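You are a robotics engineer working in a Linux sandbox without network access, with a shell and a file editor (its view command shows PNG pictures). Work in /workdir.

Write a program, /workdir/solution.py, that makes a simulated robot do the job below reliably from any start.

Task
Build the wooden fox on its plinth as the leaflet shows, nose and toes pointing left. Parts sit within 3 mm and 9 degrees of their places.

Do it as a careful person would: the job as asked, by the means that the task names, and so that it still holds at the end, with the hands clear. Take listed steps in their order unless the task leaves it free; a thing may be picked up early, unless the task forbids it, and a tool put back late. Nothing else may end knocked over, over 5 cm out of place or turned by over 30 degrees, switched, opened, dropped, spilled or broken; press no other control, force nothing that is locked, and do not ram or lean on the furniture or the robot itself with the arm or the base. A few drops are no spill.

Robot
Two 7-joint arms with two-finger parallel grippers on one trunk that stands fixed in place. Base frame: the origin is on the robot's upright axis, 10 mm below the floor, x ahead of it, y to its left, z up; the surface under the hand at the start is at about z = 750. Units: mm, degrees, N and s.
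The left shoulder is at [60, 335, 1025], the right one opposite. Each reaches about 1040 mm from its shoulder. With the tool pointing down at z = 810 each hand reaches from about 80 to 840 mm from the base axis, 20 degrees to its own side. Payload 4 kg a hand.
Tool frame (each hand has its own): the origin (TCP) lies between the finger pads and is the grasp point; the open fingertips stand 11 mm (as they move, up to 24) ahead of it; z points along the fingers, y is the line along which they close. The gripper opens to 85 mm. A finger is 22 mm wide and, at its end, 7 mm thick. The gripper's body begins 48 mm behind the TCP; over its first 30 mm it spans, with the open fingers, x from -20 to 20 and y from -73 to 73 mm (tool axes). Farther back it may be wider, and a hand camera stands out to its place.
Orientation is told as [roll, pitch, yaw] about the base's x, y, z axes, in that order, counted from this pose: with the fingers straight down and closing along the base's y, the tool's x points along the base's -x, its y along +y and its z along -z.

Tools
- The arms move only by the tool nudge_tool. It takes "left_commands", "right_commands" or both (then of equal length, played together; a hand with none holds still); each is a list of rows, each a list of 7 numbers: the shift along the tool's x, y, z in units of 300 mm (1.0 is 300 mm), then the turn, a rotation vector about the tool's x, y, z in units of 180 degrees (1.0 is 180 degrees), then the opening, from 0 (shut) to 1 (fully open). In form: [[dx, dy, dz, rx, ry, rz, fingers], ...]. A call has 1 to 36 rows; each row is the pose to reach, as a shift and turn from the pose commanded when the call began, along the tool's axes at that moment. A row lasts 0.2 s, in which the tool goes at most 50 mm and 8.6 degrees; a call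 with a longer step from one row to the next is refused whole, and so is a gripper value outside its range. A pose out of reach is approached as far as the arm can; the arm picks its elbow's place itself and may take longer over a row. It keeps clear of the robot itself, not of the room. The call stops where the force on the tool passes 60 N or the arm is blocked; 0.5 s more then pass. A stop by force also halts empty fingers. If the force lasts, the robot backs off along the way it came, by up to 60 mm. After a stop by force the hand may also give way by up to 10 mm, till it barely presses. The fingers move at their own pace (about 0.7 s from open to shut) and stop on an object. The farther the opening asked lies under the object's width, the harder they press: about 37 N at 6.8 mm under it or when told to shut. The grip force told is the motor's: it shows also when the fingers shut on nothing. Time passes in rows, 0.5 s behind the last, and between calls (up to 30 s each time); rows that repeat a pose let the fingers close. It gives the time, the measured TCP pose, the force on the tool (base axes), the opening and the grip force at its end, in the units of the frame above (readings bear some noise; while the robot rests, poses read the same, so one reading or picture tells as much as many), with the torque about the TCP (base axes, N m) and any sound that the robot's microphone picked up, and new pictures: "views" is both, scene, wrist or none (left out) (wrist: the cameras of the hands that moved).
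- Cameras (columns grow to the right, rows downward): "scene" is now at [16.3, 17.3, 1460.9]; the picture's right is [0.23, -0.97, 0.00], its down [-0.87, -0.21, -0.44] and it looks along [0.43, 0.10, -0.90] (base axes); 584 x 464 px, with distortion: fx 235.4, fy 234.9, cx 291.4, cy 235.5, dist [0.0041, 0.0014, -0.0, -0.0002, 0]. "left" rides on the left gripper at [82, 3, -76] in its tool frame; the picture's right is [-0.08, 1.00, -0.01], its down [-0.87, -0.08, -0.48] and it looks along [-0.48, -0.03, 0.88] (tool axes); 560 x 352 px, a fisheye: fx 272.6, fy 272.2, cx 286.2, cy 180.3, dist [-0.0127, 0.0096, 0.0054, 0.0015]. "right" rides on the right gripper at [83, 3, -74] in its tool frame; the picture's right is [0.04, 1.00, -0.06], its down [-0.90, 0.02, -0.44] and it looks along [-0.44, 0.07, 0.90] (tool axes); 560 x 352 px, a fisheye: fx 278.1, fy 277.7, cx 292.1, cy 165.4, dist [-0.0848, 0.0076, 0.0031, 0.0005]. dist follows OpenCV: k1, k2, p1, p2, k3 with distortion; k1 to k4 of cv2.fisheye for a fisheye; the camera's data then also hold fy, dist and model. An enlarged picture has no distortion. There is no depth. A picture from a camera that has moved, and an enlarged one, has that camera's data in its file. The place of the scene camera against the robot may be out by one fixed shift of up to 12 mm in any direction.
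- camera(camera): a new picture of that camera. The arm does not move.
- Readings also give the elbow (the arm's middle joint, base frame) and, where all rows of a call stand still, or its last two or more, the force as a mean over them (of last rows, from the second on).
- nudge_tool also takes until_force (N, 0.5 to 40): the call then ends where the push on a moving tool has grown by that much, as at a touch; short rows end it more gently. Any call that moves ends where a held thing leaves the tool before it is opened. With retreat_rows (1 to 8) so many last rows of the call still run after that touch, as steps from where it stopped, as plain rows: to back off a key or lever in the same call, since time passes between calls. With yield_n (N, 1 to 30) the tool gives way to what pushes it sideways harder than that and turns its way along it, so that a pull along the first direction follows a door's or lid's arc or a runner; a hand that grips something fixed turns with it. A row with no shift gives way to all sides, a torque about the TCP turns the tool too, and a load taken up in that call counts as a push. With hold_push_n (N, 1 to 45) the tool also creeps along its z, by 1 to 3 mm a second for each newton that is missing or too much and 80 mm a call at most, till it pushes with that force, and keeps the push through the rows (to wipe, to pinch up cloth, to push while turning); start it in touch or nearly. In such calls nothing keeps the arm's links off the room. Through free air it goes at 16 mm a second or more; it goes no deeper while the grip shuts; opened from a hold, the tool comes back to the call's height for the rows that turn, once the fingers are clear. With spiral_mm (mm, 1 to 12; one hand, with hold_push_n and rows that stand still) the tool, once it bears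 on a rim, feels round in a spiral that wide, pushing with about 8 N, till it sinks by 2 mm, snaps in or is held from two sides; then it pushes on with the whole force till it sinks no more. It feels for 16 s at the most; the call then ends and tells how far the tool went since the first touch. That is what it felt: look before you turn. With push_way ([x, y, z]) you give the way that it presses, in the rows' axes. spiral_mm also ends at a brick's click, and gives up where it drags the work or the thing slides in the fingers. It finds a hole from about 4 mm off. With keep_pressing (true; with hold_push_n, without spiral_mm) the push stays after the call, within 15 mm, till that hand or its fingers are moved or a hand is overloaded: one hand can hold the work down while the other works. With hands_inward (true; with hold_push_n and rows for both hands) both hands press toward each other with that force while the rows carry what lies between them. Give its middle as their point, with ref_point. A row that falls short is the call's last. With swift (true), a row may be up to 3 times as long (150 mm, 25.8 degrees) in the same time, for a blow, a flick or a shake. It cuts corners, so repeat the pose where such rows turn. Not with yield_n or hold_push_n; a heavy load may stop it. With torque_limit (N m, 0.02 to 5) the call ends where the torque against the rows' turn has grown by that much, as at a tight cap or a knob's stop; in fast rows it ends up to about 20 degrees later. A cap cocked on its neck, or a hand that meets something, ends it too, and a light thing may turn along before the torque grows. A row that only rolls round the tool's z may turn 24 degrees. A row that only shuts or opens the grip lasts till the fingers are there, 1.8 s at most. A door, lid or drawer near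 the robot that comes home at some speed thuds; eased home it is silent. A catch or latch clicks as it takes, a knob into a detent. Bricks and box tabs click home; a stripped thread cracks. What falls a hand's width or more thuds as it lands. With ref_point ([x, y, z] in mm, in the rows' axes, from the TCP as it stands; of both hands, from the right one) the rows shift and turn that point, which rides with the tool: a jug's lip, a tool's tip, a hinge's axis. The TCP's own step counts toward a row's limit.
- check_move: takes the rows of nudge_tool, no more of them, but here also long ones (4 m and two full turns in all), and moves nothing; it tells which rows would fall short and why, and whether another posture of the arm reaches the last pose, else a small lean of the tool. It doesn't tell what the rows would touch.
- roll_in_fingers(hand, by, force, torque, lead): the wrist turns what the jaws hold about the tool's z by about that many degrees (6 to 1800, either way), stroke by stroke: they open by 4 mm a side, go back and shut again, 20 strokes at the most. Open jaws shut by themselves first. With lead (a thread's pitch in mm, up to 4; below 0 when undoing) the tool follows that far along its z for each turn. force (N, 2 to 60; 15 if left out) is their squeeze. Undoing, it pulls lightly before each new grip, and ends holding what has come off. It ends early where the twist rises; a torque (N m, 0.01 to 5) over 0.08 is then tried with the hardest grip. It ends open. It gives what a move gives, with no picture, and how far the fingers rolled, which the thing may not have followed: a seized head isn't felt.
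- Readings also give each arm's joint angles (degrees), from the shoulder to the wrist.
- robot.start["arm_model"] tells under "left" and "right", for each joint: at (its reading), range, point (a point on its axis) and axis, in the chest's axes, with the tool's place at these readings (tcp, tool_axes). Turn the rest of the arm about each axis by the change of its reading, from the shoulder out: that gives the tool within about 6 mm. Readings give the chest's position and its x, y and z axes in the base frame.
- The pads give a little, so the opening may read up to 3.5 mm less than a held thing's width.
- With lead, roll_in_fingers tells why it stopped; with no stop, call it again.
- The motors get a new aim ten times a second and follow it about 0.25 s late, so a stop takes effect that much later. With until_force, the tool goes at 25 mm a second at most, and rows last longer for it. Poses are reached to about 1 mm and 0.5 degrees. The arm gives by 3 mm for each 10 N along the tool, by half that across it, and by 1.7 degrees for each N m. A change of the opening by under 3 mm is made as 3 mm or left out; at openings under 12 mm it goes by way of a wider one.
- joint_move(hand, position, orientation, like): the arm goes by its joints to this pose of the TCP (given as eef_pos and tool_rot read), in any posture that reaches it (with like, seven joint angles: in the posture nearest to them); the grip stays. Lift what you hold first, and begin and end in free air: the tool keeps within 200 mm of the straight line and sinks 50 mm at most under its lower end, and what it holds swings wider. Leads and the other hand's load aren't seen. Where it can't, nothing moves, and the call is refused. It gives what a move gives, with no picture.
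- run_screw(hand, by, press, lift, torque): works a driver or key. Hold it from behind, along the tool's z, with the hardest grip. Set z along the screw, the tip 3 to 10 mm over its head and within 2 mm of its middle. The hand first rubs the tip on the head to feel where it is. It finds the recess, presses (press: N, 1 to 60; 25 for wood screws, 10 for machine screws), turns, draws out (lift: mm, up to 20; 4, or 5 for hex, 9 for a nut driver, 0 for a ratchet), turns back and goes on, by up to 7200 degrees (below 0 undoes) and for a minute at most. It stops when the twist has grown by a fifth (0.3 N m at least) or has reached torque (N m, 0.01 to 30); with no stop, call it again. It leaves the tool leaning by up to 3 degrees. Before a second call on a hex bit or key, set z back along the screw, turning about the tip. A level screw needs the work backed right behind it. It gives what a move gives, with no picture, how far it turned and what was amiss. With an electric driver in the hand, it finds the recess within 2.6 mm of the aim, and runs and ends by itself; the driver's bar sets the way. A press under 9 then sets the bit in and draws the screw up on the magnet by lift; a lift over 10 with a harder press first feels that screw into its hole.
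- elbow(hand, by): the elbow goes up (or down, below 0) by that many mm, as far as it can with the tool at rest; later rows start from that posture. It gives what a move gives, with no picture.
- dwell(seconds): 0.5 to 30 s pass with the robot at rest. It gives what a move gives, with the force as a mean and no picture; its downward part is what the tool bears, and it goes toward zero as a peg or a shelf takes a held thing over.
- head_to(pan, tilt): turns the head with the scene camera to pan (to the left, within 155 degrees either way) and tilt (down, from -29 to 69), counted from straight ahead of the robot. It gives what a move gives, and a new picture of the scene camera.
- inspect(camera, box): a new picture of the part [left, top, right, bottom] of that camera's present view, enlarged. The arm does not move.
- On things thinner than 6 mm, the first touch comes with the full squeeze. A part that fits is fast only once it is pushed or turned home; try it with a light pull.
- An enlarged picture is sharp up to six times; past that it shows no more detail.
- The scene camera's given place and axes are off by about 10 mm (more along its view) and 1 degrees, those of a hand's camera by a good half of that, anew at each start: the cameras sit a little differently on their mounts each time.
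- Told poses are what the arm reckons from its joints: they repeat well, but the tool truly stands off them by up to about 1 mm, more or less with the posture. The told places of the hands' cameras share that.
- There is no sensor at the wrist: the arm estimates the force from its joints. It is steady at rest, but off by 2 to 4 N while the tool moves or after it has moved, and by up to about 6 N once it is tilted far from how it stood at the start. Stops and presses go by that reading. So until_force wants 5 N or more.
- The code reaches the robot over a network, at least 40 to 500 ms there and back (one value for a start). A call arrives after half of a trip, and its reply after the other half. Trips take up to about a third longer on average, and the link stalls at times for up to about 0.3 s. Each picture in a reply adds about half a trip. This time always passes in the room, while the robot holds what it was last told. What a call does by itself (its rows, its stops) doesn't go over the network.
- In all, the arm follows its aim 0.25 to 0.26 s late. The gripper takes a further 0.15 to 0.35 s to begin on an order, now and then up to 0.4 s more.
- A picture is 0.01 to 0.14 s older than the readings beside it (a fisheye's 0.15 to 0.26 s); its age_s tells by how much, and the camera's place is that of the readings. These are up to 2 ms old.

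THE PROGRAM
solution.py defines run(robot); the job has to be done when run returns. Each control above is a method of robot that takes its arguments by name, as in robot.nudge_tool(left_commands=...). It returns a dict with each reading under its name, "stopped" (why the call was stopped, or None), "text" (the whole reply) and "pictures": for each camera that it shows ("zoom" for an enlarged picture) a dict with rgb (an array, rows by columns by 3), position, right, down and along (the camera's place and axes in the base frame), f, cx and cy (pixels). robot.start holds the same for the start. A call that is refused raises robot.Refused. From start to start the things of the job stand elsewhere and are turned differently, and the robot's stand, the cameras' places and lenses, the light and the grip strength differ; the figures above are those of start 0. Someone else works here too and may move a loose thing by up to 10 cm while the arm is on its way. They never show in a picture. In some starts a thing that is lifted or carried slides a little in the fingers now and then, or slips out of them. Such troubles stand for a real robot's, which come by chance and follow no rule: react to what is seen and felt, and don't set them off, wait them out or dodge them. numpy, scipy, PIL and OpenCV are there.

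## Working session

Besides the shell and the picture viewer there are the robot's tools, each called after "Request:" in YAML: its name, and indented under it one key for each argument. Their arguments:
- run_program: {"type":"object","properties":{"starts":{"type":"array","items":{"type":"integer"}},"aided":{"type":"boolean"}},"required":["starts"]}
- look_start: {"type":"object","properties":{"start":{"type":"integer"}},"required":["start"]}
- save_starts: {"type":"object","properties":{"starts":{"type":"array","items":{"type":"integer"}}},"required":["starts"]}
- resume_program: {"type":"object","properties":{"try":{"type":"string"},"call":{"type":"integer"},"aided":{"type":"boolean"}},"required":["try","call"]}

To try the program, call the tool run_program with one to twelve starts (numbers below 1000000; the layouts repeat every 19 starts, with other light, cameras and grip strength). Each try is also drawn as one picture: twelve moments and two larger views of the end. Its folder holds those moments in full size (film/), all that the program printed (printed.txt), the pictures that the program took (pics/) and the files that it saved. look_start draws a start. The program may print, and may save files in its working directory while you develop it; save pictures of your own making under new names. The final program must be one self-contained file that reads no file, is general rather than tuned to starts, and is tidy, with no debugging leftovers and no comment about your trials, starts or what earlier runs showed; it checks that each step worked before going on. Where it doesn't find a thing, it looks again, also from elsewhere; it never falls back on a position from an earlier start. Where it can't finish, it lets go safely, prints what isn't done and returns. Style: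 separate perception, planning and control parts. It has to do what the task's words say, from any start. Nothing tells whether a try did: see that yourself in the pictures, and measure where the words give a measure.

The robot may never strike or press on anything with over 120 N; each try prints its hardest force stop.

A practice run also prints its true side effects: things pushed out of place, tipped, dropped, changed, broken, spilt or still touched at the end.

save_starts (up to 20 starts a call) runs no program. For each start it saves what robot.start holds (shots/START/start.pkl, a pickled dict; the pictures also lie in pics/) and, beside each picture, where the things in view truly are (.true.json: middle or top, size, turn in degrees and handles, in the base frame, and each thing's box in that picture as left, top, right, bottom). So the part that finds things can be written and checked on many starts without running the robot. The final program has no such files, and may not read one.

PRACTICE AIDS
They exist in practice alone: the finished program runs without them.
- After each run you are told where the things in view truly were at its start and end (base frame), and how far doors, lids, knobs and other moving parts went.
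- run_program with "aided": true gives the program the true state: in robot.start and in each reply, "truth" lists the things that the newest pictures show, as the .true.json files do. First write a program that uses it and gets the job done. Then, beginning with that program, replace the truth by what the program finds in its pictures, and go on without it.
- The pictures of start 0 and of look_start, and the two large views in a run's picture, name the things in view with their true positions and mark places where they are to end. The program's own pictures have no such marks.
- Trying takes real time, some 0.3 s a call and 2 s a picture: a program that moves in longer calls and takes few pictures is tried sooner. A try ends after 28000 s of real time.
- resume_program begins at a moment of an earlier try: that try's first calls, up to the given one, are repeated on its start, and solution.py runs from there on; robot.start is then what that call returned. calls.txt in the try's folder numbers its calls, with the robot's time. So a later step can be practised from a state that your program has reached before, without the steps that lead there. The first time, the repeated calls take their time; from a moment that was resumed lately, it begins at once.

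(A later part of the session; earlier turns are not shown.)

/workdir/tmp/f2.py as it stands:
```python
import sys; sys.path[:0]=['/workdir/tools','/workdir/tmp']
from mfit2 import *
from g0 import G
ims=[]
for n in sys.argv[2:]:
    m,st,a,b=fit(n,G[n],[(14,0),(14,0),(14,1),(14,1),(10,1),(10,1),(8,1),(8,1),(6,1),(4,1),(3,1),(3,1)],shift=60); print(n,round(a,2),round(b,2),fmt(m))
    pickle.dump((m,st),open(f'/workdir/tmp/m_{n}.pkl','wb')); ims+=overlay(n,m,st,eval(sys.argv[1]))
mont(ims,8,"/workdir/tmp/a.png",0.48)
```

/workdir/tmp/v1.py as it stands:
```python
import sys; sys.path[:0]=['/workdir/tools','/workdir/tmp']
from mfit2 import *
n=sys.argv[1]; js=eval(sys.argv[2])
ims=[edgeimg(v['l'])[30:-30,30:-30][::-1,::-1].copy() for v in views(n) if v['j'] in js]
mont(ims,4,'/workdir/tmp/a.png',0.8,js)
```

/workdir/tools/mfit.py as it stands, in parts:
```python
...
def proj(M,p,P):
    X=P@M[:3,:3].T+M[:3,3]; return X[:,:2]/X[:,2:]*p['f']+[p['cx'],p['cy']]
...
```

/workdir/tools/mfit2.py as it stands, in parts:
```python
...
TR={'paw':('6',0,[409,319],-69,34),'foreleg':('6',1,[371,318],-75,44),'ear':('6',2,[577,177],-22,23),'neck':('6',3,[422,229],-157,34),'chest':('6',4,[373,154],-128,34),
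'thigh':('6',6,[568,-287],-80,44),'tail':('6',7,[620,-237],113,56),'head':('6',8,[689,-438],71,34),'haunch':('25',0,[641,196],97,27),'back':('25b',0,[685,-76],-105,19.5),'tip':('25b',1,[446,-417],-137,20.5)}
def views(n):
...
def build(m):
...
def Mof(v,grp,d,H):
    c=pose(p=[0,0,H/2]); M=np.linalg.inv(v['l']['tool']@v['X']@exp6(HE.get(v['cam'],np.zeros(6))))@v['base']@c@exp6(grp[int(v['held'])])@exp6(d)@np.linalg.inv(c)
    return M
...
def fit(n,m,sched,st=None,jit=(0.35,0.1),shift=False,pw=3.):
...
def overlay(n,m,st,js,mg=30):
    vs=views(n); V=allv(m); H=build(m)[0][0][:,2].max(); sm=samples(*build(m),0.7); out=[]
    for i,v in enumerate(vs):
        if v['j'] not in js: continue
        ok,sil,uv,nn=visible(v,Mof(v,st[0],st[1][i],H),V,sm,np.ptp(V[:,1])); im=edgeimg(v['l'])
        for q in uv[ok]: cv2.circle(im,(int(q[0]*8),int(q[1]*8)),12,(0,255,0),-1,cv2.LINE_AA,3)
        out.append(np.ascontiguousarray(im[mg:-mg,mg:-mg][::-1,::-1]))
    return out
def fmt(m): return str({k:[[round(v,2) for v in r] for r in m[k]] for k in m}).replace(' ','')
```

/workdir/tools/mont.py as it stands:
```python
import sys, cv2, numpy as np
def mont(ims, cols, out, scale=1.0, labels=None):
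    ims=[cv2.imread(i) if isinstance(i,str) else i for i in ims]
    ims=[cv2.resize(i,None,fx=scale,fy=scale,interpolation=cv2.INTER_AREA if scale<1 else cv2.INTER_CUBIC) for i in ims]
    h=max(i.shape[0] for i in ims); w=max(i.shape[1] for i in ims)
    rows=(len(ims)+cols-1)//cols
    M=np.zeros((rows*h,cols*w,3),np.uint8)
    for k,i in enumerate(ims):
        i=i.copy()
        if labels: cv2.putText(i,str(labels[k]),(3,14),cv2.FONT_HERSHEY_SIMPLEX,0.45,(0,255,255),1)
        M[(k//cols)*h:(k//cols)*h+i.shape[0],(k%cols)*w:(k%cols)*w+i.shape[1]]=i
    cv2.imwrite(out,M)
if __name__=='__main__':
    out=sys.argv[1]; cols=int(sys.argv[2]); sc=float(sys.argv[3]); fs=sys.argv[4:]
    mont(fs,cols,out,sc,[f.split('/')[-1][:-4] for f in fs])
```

View /workdir/tmp/a.png

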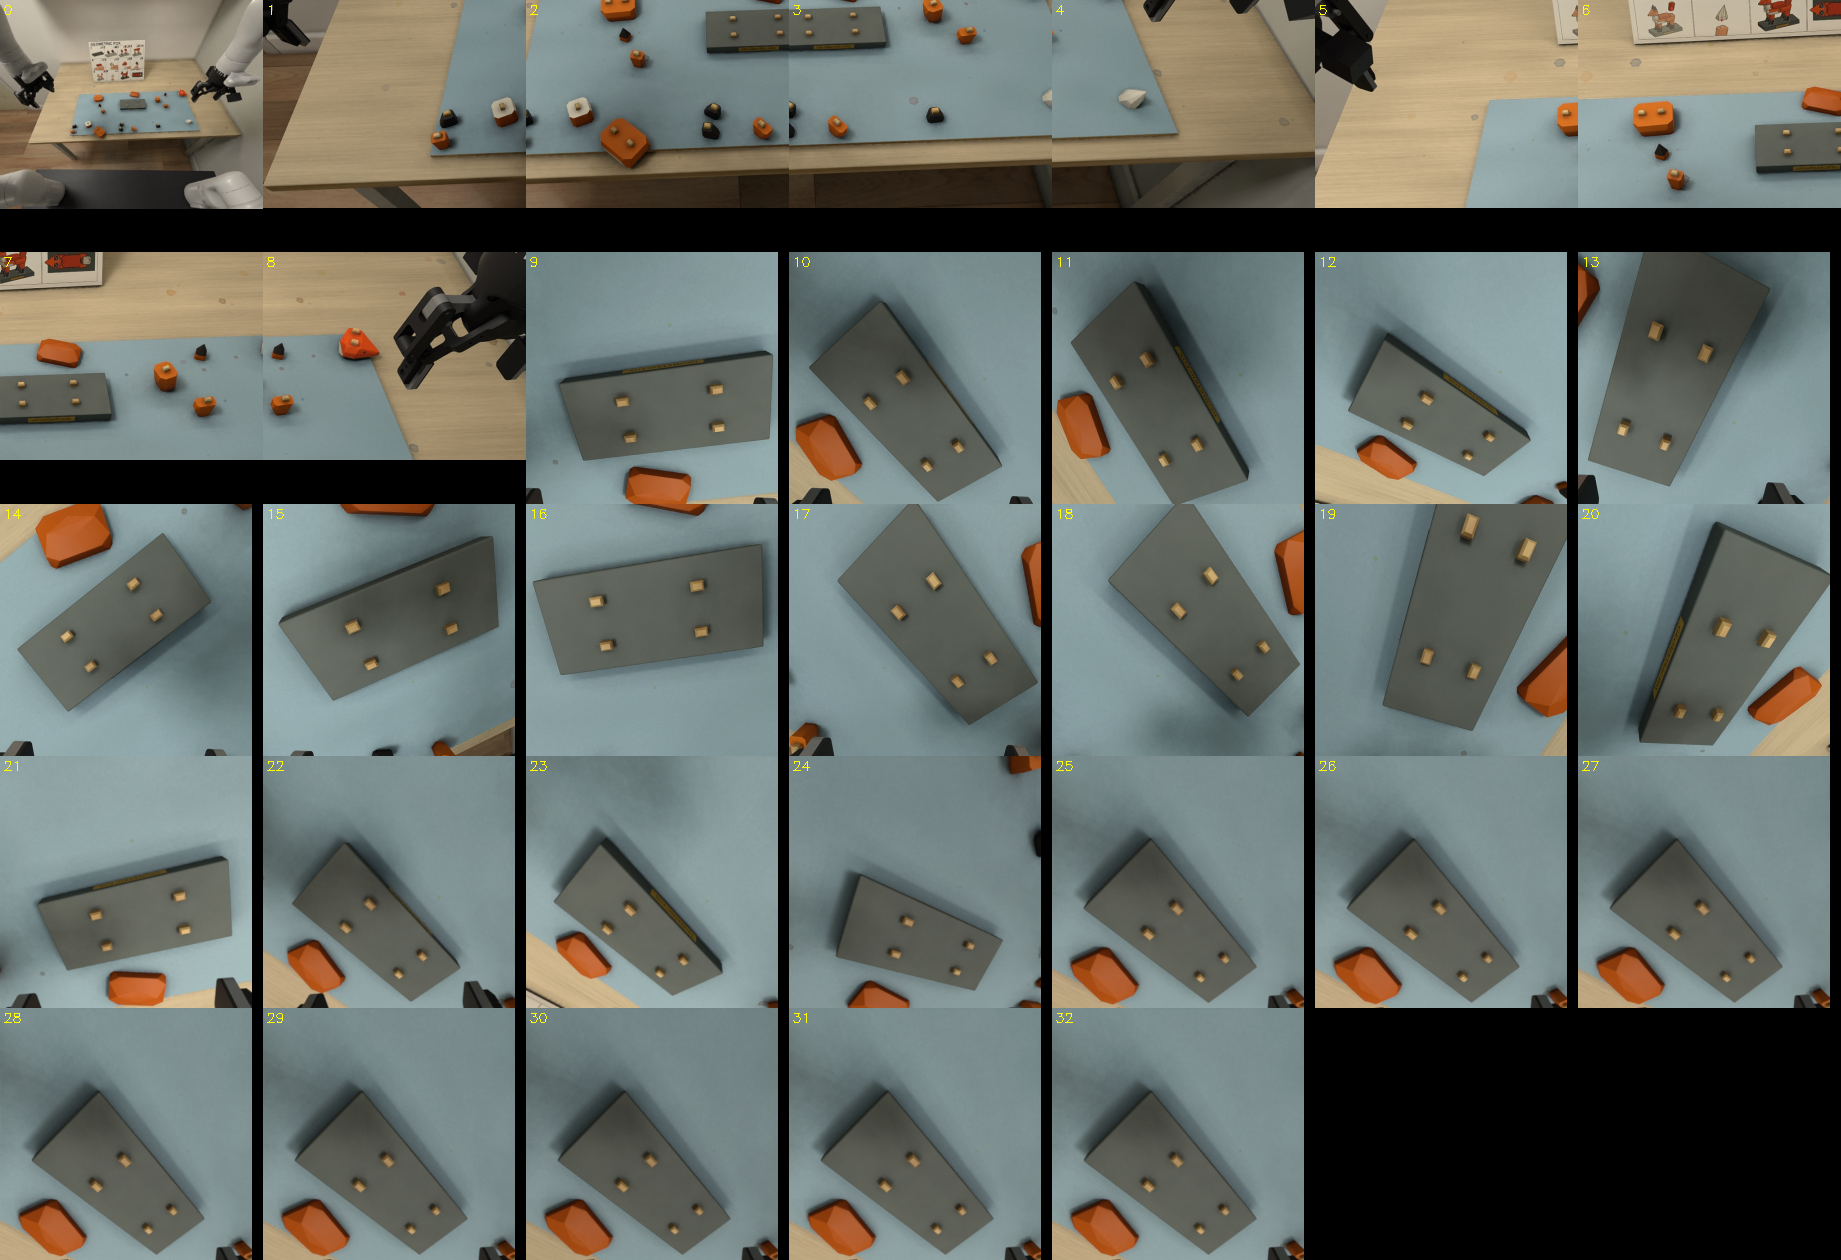

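```bash
cd /workdir; python3 tmp/f2.py "[4]" foreleg neck tail >/dev/null; cat > tmp/p1.py <<'E'
import sys; sys.path[:0]=['/workdir/tools','/workdir/tmp']
from mfit2 import *
np.set_printoptions(precision=2,suppress=True)
for n in ['neck','chest','head']:
    m,st=pickle.load(open(f'/workdir/tmp/m_{n}.pkl','rb')); V=build(m)[0][0]; Hh=V[:,2].max(); H=ConvexHull(V); res={}
    for i,v in enumerate(views(n)):
        M=Mof(v,st[0],st[1][i],Hh); C=np.linalg.inv(M)[:3,3]; im=np.log(cv2.blur(v['l']['pic']['rgb'].astype(np.float32),(5,5))+4)
        for k,(s,e) in enumerate(zip(H.simplices,H.equations)):
            c=V[s].mean(0); d=(C-c)/np.linalg.norm(C-c)
            if d@e[:3]<0.3: continue
            u=proj(M,v['l']['pic'],c[None])[0].astype(int)
            if u.min()<0 or u.max()>559: continue
            q=im[u[1],u[0]]; res.setdefault(k,[]).append(q[0]-q[2])
    rows={}
    for k in res:
        s=H.simplices[k]; e=H.equations[k]; a=np.linalg.norm(np.cross(V[s[1]]-V[s[0]],V[s[2]]-V[s[0]]))/2
        if a>12: rows.setdefault((round(e[0],1)+0,round(abs(e[1]),1),round(e[2]*20)/20+0),[]).append(np.median(res[k]))
    print(n,'W',[tuple(map(float,k)) for k in sorted(rows) if np.median(rows[k])<0.6]); print(n,'O',[tuple(map(float,k)) for k in sorted(rows) if np.median(rows[k])>=0.6])
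E
python3 tmp/p1.py | tr -d ' '; python3 tmp/v1.py paw "[15,16,17,18,19,20,22,23]"; cp tmp/a.png tmp/b.png; python3 tmp/v1.py head "[2,3,4,5,6,7,9,21]"; python3 tools/mont.py tmp/a.png 1 0.85 tmp/b.png tmp/a.png
```

```text
neckW[(-1.0,0.0,0.1),(-0.9,0.0,-0.45),(-0.9,0.4,-0.15),(-0.7,0.7,-0.1),(-0.4,0.9,-0.05),(0.0,0.0,-1.0),(0.0,0.0,1.0),(0.0,1.0,-0.1),(0.0,1.0,0.15)]
neckO[(0.3,1.0,0.1),(0.7,0.7,0.15),(1.0,0.0,0.15)]
chestW[(-0.9,0.0,0.35),(-0.8,0.6,-0.1),(-0.8,0.6,-0.05),(-0.7,0.0,-0.7),(-0.7,0.7,-0.1),(-0.7,0.7,0.1),(0.0,0.0,-1.0),(0.0,1.0,-0.05)]
chestO[(0.0,0.0,1.0),(0.0,1.0,0.3),(0.3,1.0,0.15),(0.7,0.7,0.2),(1.0,0.0,-0.05)]
headW[(-0.7,0.0,-0.75),(-0.4,0.7,-0.65),(-0.2,0.0,-1.0),(-0.2,0.2,-0.95),(0.0,0.0,-1.0),(0.0,0.7,-0.75),(0.5,0.5,-0.65),(0.9,0.3,-0.05),(1.0,0.0,-0.25)]
headO[(-0.6,0.6,0.55),(-0.6,0.8,0.25),(-0.5,0.0,0.9),(-0.5,0.8,-0.05),(-0.5,0.8,0.0),(0.0,0.0,1.0),(0.0,0.9,0.4),(0.0,1.0,0.0),(0.7,0.7,0.35),(0.9,0.0,0.45),(0.9,0.3,0.0)]
```

View /workdir/tmp/a.png

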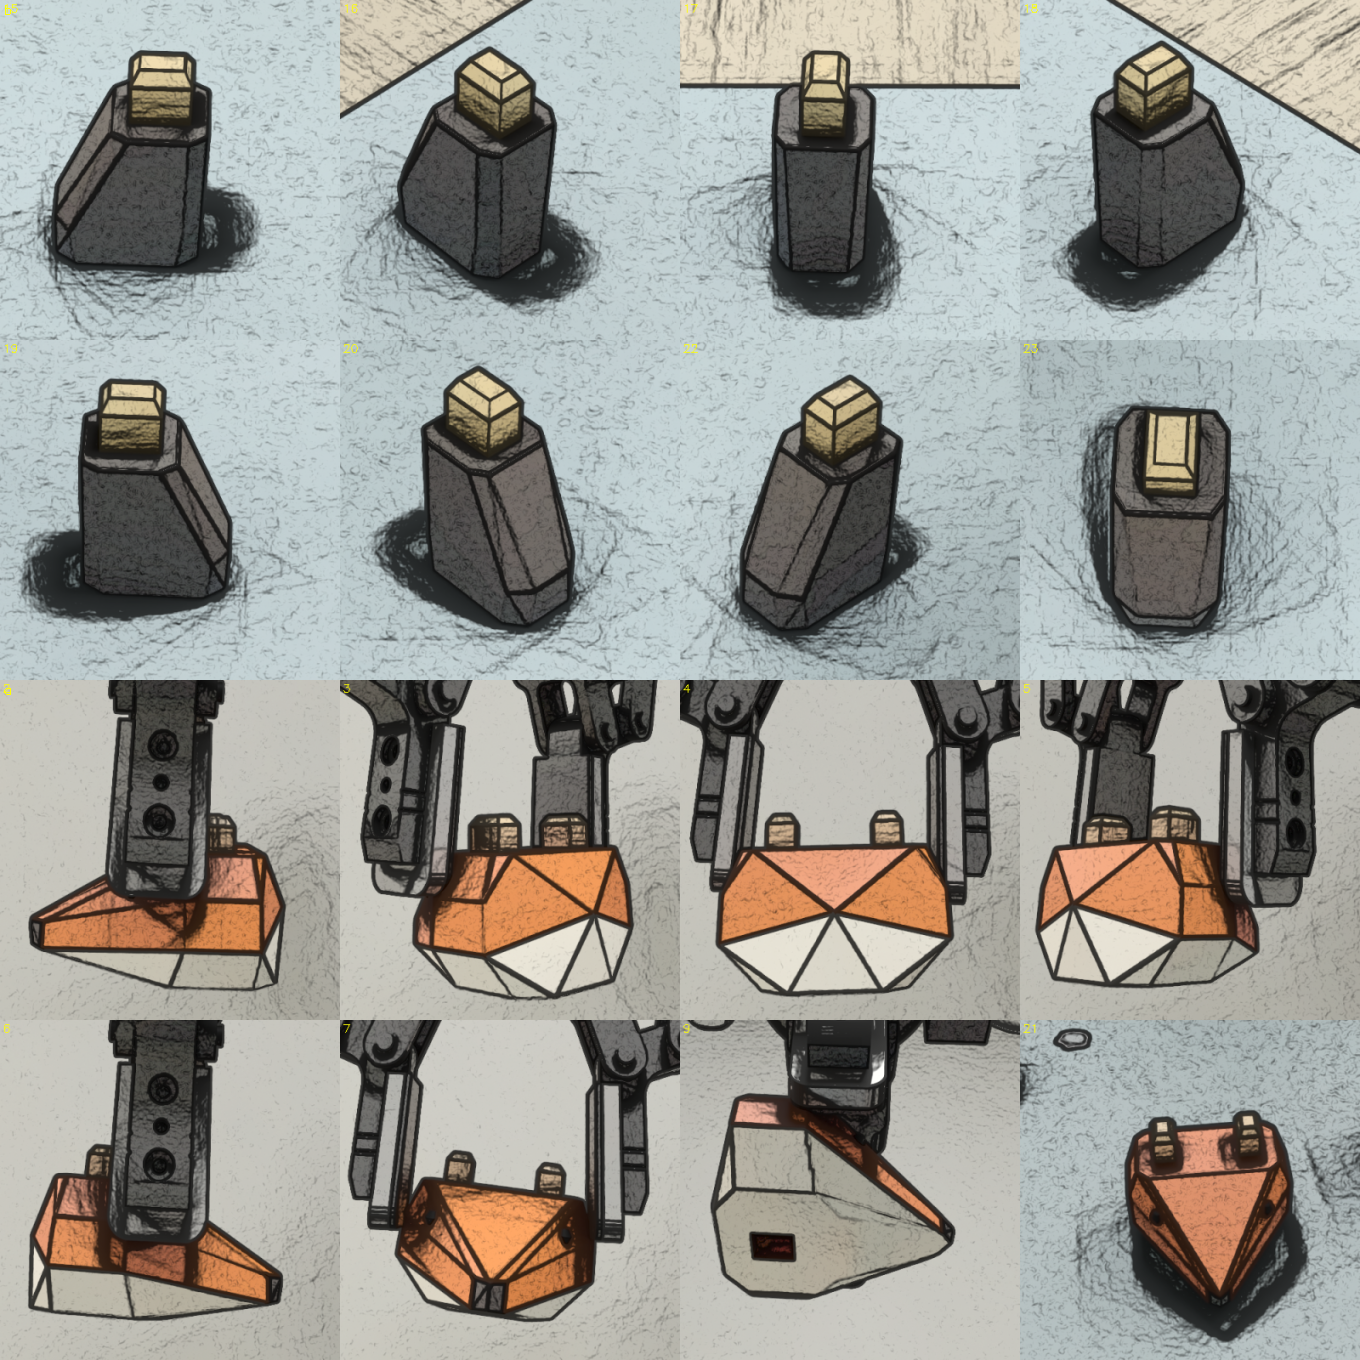

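```bash
cd /workdir; cat > tmp/f3.py <<'E'
import sys; sys.path[:0]=['/workdir/tools','/workdir/tmp']
from mfit2 import *
from g0 import G
ims=[]
for n,ps in (('paw',[[-13.25,5,6]]),('paw',[[-13.25,5,7],[-11.25,7.5,4]]),('paw',[[-12.25,5,8],[-10.25,7.9,5]]),('head',[[-30.7,1.5,6],[-30.7,1.5,10.5],[-28.7,3.2,5.3],[-28.7,3.2,11.3]])):
    m0,st=pickle.load(open(f'/workdir/tmp/m_{n}.pkl','rb')); m0['p']=ps
    m,st,a,b=fit(n,m0,[(8,1),(8,1),(6,1),(6,1),(4,1),(3,1),(3,1)],st=st); print(n,round(a,2),round(b,3),fmt(m))
    ims+=overlay(n,m,st,[15,19,20,21],60)
mont(ims,8,"/workdir/tmp/a.png",0.55)
E
python3 tmp/f3.py
```

```text
paw 0.43 0.213 {'r':[[0.0,-13.38,12.53,7.99,3.15],[23.84,-3.42,12.47,7.96,2.05]],'p':[[-13.43,4.45,6.68]],'t':[[4.53]],'s':[[4.7]],'T':[[5.04,3.54,6.16,8.15,1.44]],'S':[[5.27,3.75]]}
paw 0.44 0.202 {'r':[[0.0,-13.45,12.46,7.96,3.13],[23.85,-3.46,12.4,7.95,2.08]],'p':[[-13.38,4.21,7.03],[-10.89,7.96,5.71]],'t':[[4.46]],'s':[[4.62]],'T':[[5.04,3.54,6.17,8.16,1.44]],'S':[[5.27,3.73]]}
paw 0.44 0.193 {'r':[[0.0,-13.27,12.63,7.96,3.14],[23.87,-3.24,12.58,7.95,2.09]],'p':[[-13.2,4.22,7.04],[-10.24,7.98,6.66]],'t':[[4.64]],'s':[[4.8]],'T':[[5.04,3.54,6.15,8.14,1.44]],'S':[[5.28,3.73]]}
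head 0.32 0.121 {'r':[[0.0,-1.13,29.92,16.07,6.01],[27.82,2.98,27.11,22.04,3.04]],'b':[[7.95,24.9,25.94,8.97],[8.0,24.9,25.93,18.84]],'p':[[-30.12,1.21,6.09],[-30.51,0.37,10.83],[-27.46,3.24,4.61],[-27.46,3.19,10.45]],'a':[[33.92,14.71]],'t':[[15.03,13.03]],'s':[[15.89]],'T':[[5.06,3.55,6.14,8.19,1.38]],'S':[[5.25,3.76]]}
```

View /workdir/tmp/a.png

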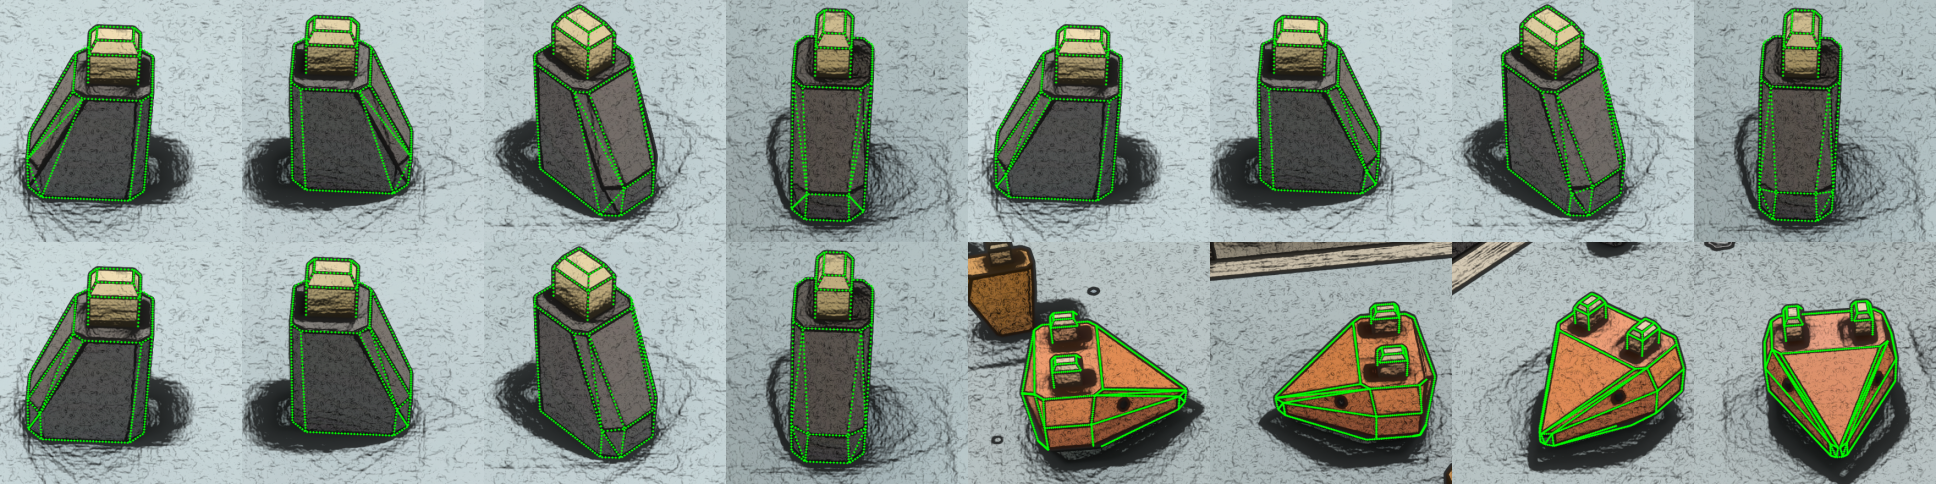

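```bash
cd /workdir; cat > tmp/p2.py <<'E'
import sys; sys.path[:0]=['/workdir/tools','/workdir/tmp']
from mfit2 import *
np.set_printoptions(precision=2,suppress=True,linewidth=200)
ft=lambda q:np.array([q[0]-q[2],q[1]-(q[0]+q[2])/2,q.mean()])
rows={};cl={}
for n in TR:
    m,st=pickle.load(open(f'/workdir/tmp/m_{n}.pkl','rb')); S=build(m)[0]; Hh=S[0][:,2].max()
    for i,v in enumerate(views(n)):
        if v['held']: continue
        rgb=v['l']['pic']['rgb'].astype(np.float32); im=np.log(cv2.blur(rgb,(5,5))+6); px=im[::6,::6].reshape(-1,3); w=px[:,0]-px[:,2]
        b=np.median(px[(w<np.percentile(w,10)+0.08)&(px.mean(1)>4.3)],0)
        rows.setdefault(v['cam'],[]).append(np.r_[ft(b),ft(np.log(rgb.mean((0,1))+6))])
        M=Mof(v,st[0],st[1][i],Hh); C=np.linalg.inv(M)[:3,3]
        for si,V in enumerate(S[:2]):
            if si==0 and n in('neck','chest','head','ear'): continue
            H=ConvexHull(V)
            for s,e in zip(H.simplices,H.equations):
                c=V[s].mean(0); d=(C-c)/np.linalg.norm(C-c)
                if d@e[:3]<0.3 or (si==0 and e[2]>.99): continue
                u=proj(M,v['l']['pic'],c[None])[0].astype(int)
                if u.min()<0 or u.max()>559: continue
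                cl.setdefault((v['cam'],'wood' if si else {'paw':'black','tip':'white','back':'back'}.get(n,'orange')),[]).append(ft(im[u[1],u[0]]-b))
for k,r in rows.items():
    r=np.array(r); print(k,'board min',r.min(0)[:3],'max',r.max(0)[:3],'mean-colour min',r.min(0)[3:],'max',r.max(0)[3:],'slope',[round(np.polyfit(r[:,3+j]-r[:,j],r[:,j],1)[0],2) for j in range(3)])
for k,r in sorted(cl.items(),key=lambda a:a[0][1]): print(k,np.percentile(r,[3,50,97],axis=0).T.ravel())
E
python3 tmp/p2.py | sed 's/np.float64//g;s/  */ /g'
```

```text
6left board min [-0.19 0.06 4.7 ] max [-0.16 0.08 5.2 ] mean-colour min [-0.16 0.03 4.68] max [0.3 0.07 5.12] slope [(0.02), (-0.0), (-0.82)]
6right board min [-0.16 0.06 4.6 ] max [-0.12 0.08 4.97] mean-colour min [-0.04 0. 4.55] max [0.13 0.05 4.85] slope [(-0.06), (-0.08), (-1.12)]
25left board min [-0.27 0.02 4.74] max [-0.24 0.03 5.11] mean-colour min [ 0.13 -0.02 4.79] max [ 0.26 -0. 5. ] slope [(-0.0), (-0.1), (-0.92)]
25right board min [-0.26 0.03 4.95] max [-0.23 0.04 5.22] mean-colour min [-0.21 -0.01 4.89] max [0.03 0.03 5.17] slope [(-0.0), (-0.0), (-0.3)]
('25right', 'back') [ 1.2 1.79 2.16 -0.12 -0. 0.15 -1.4 -0.81 -0.4 ]
('6left', 'black') [ 0.04 0.21 0.44 -0.1 -0.06 -0.02 -2.06 -1.75 -1.26]
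('6left', 'orange') [ 1.52 1.97 2.3 0.01 0.14 0.26 -1.56 -1.28 -1. ]
('6right', 'orange') [ 1.58 2.07 2.37 -0.02 0.16 0.3 -1.57 -1.28 -0.9 ]
('25left', 'orange') [ 1.66 2.01 2.39 0.03 0.18 0.33 -1.52 -1.01 -0.67]
('25right', 'white') [ 0.21 0.26 0.29 -0.04 -0.02 0.01 -0.46 0.12 0.44]
('6left', 'wood') [ 0.62 0.8 1.54 0.04 0.08 0.16 -1. -0.2 0.13]
('6right', 'wood') [ 0.62 0.8 1.34 -0.05 0.06 0.1 -0.89 -0.19 0.21]
('25left', 'wood') [ 0.62 0.81 1.45 0.02 0.06 0.09 -0.92 -0.24 -0.01]
```

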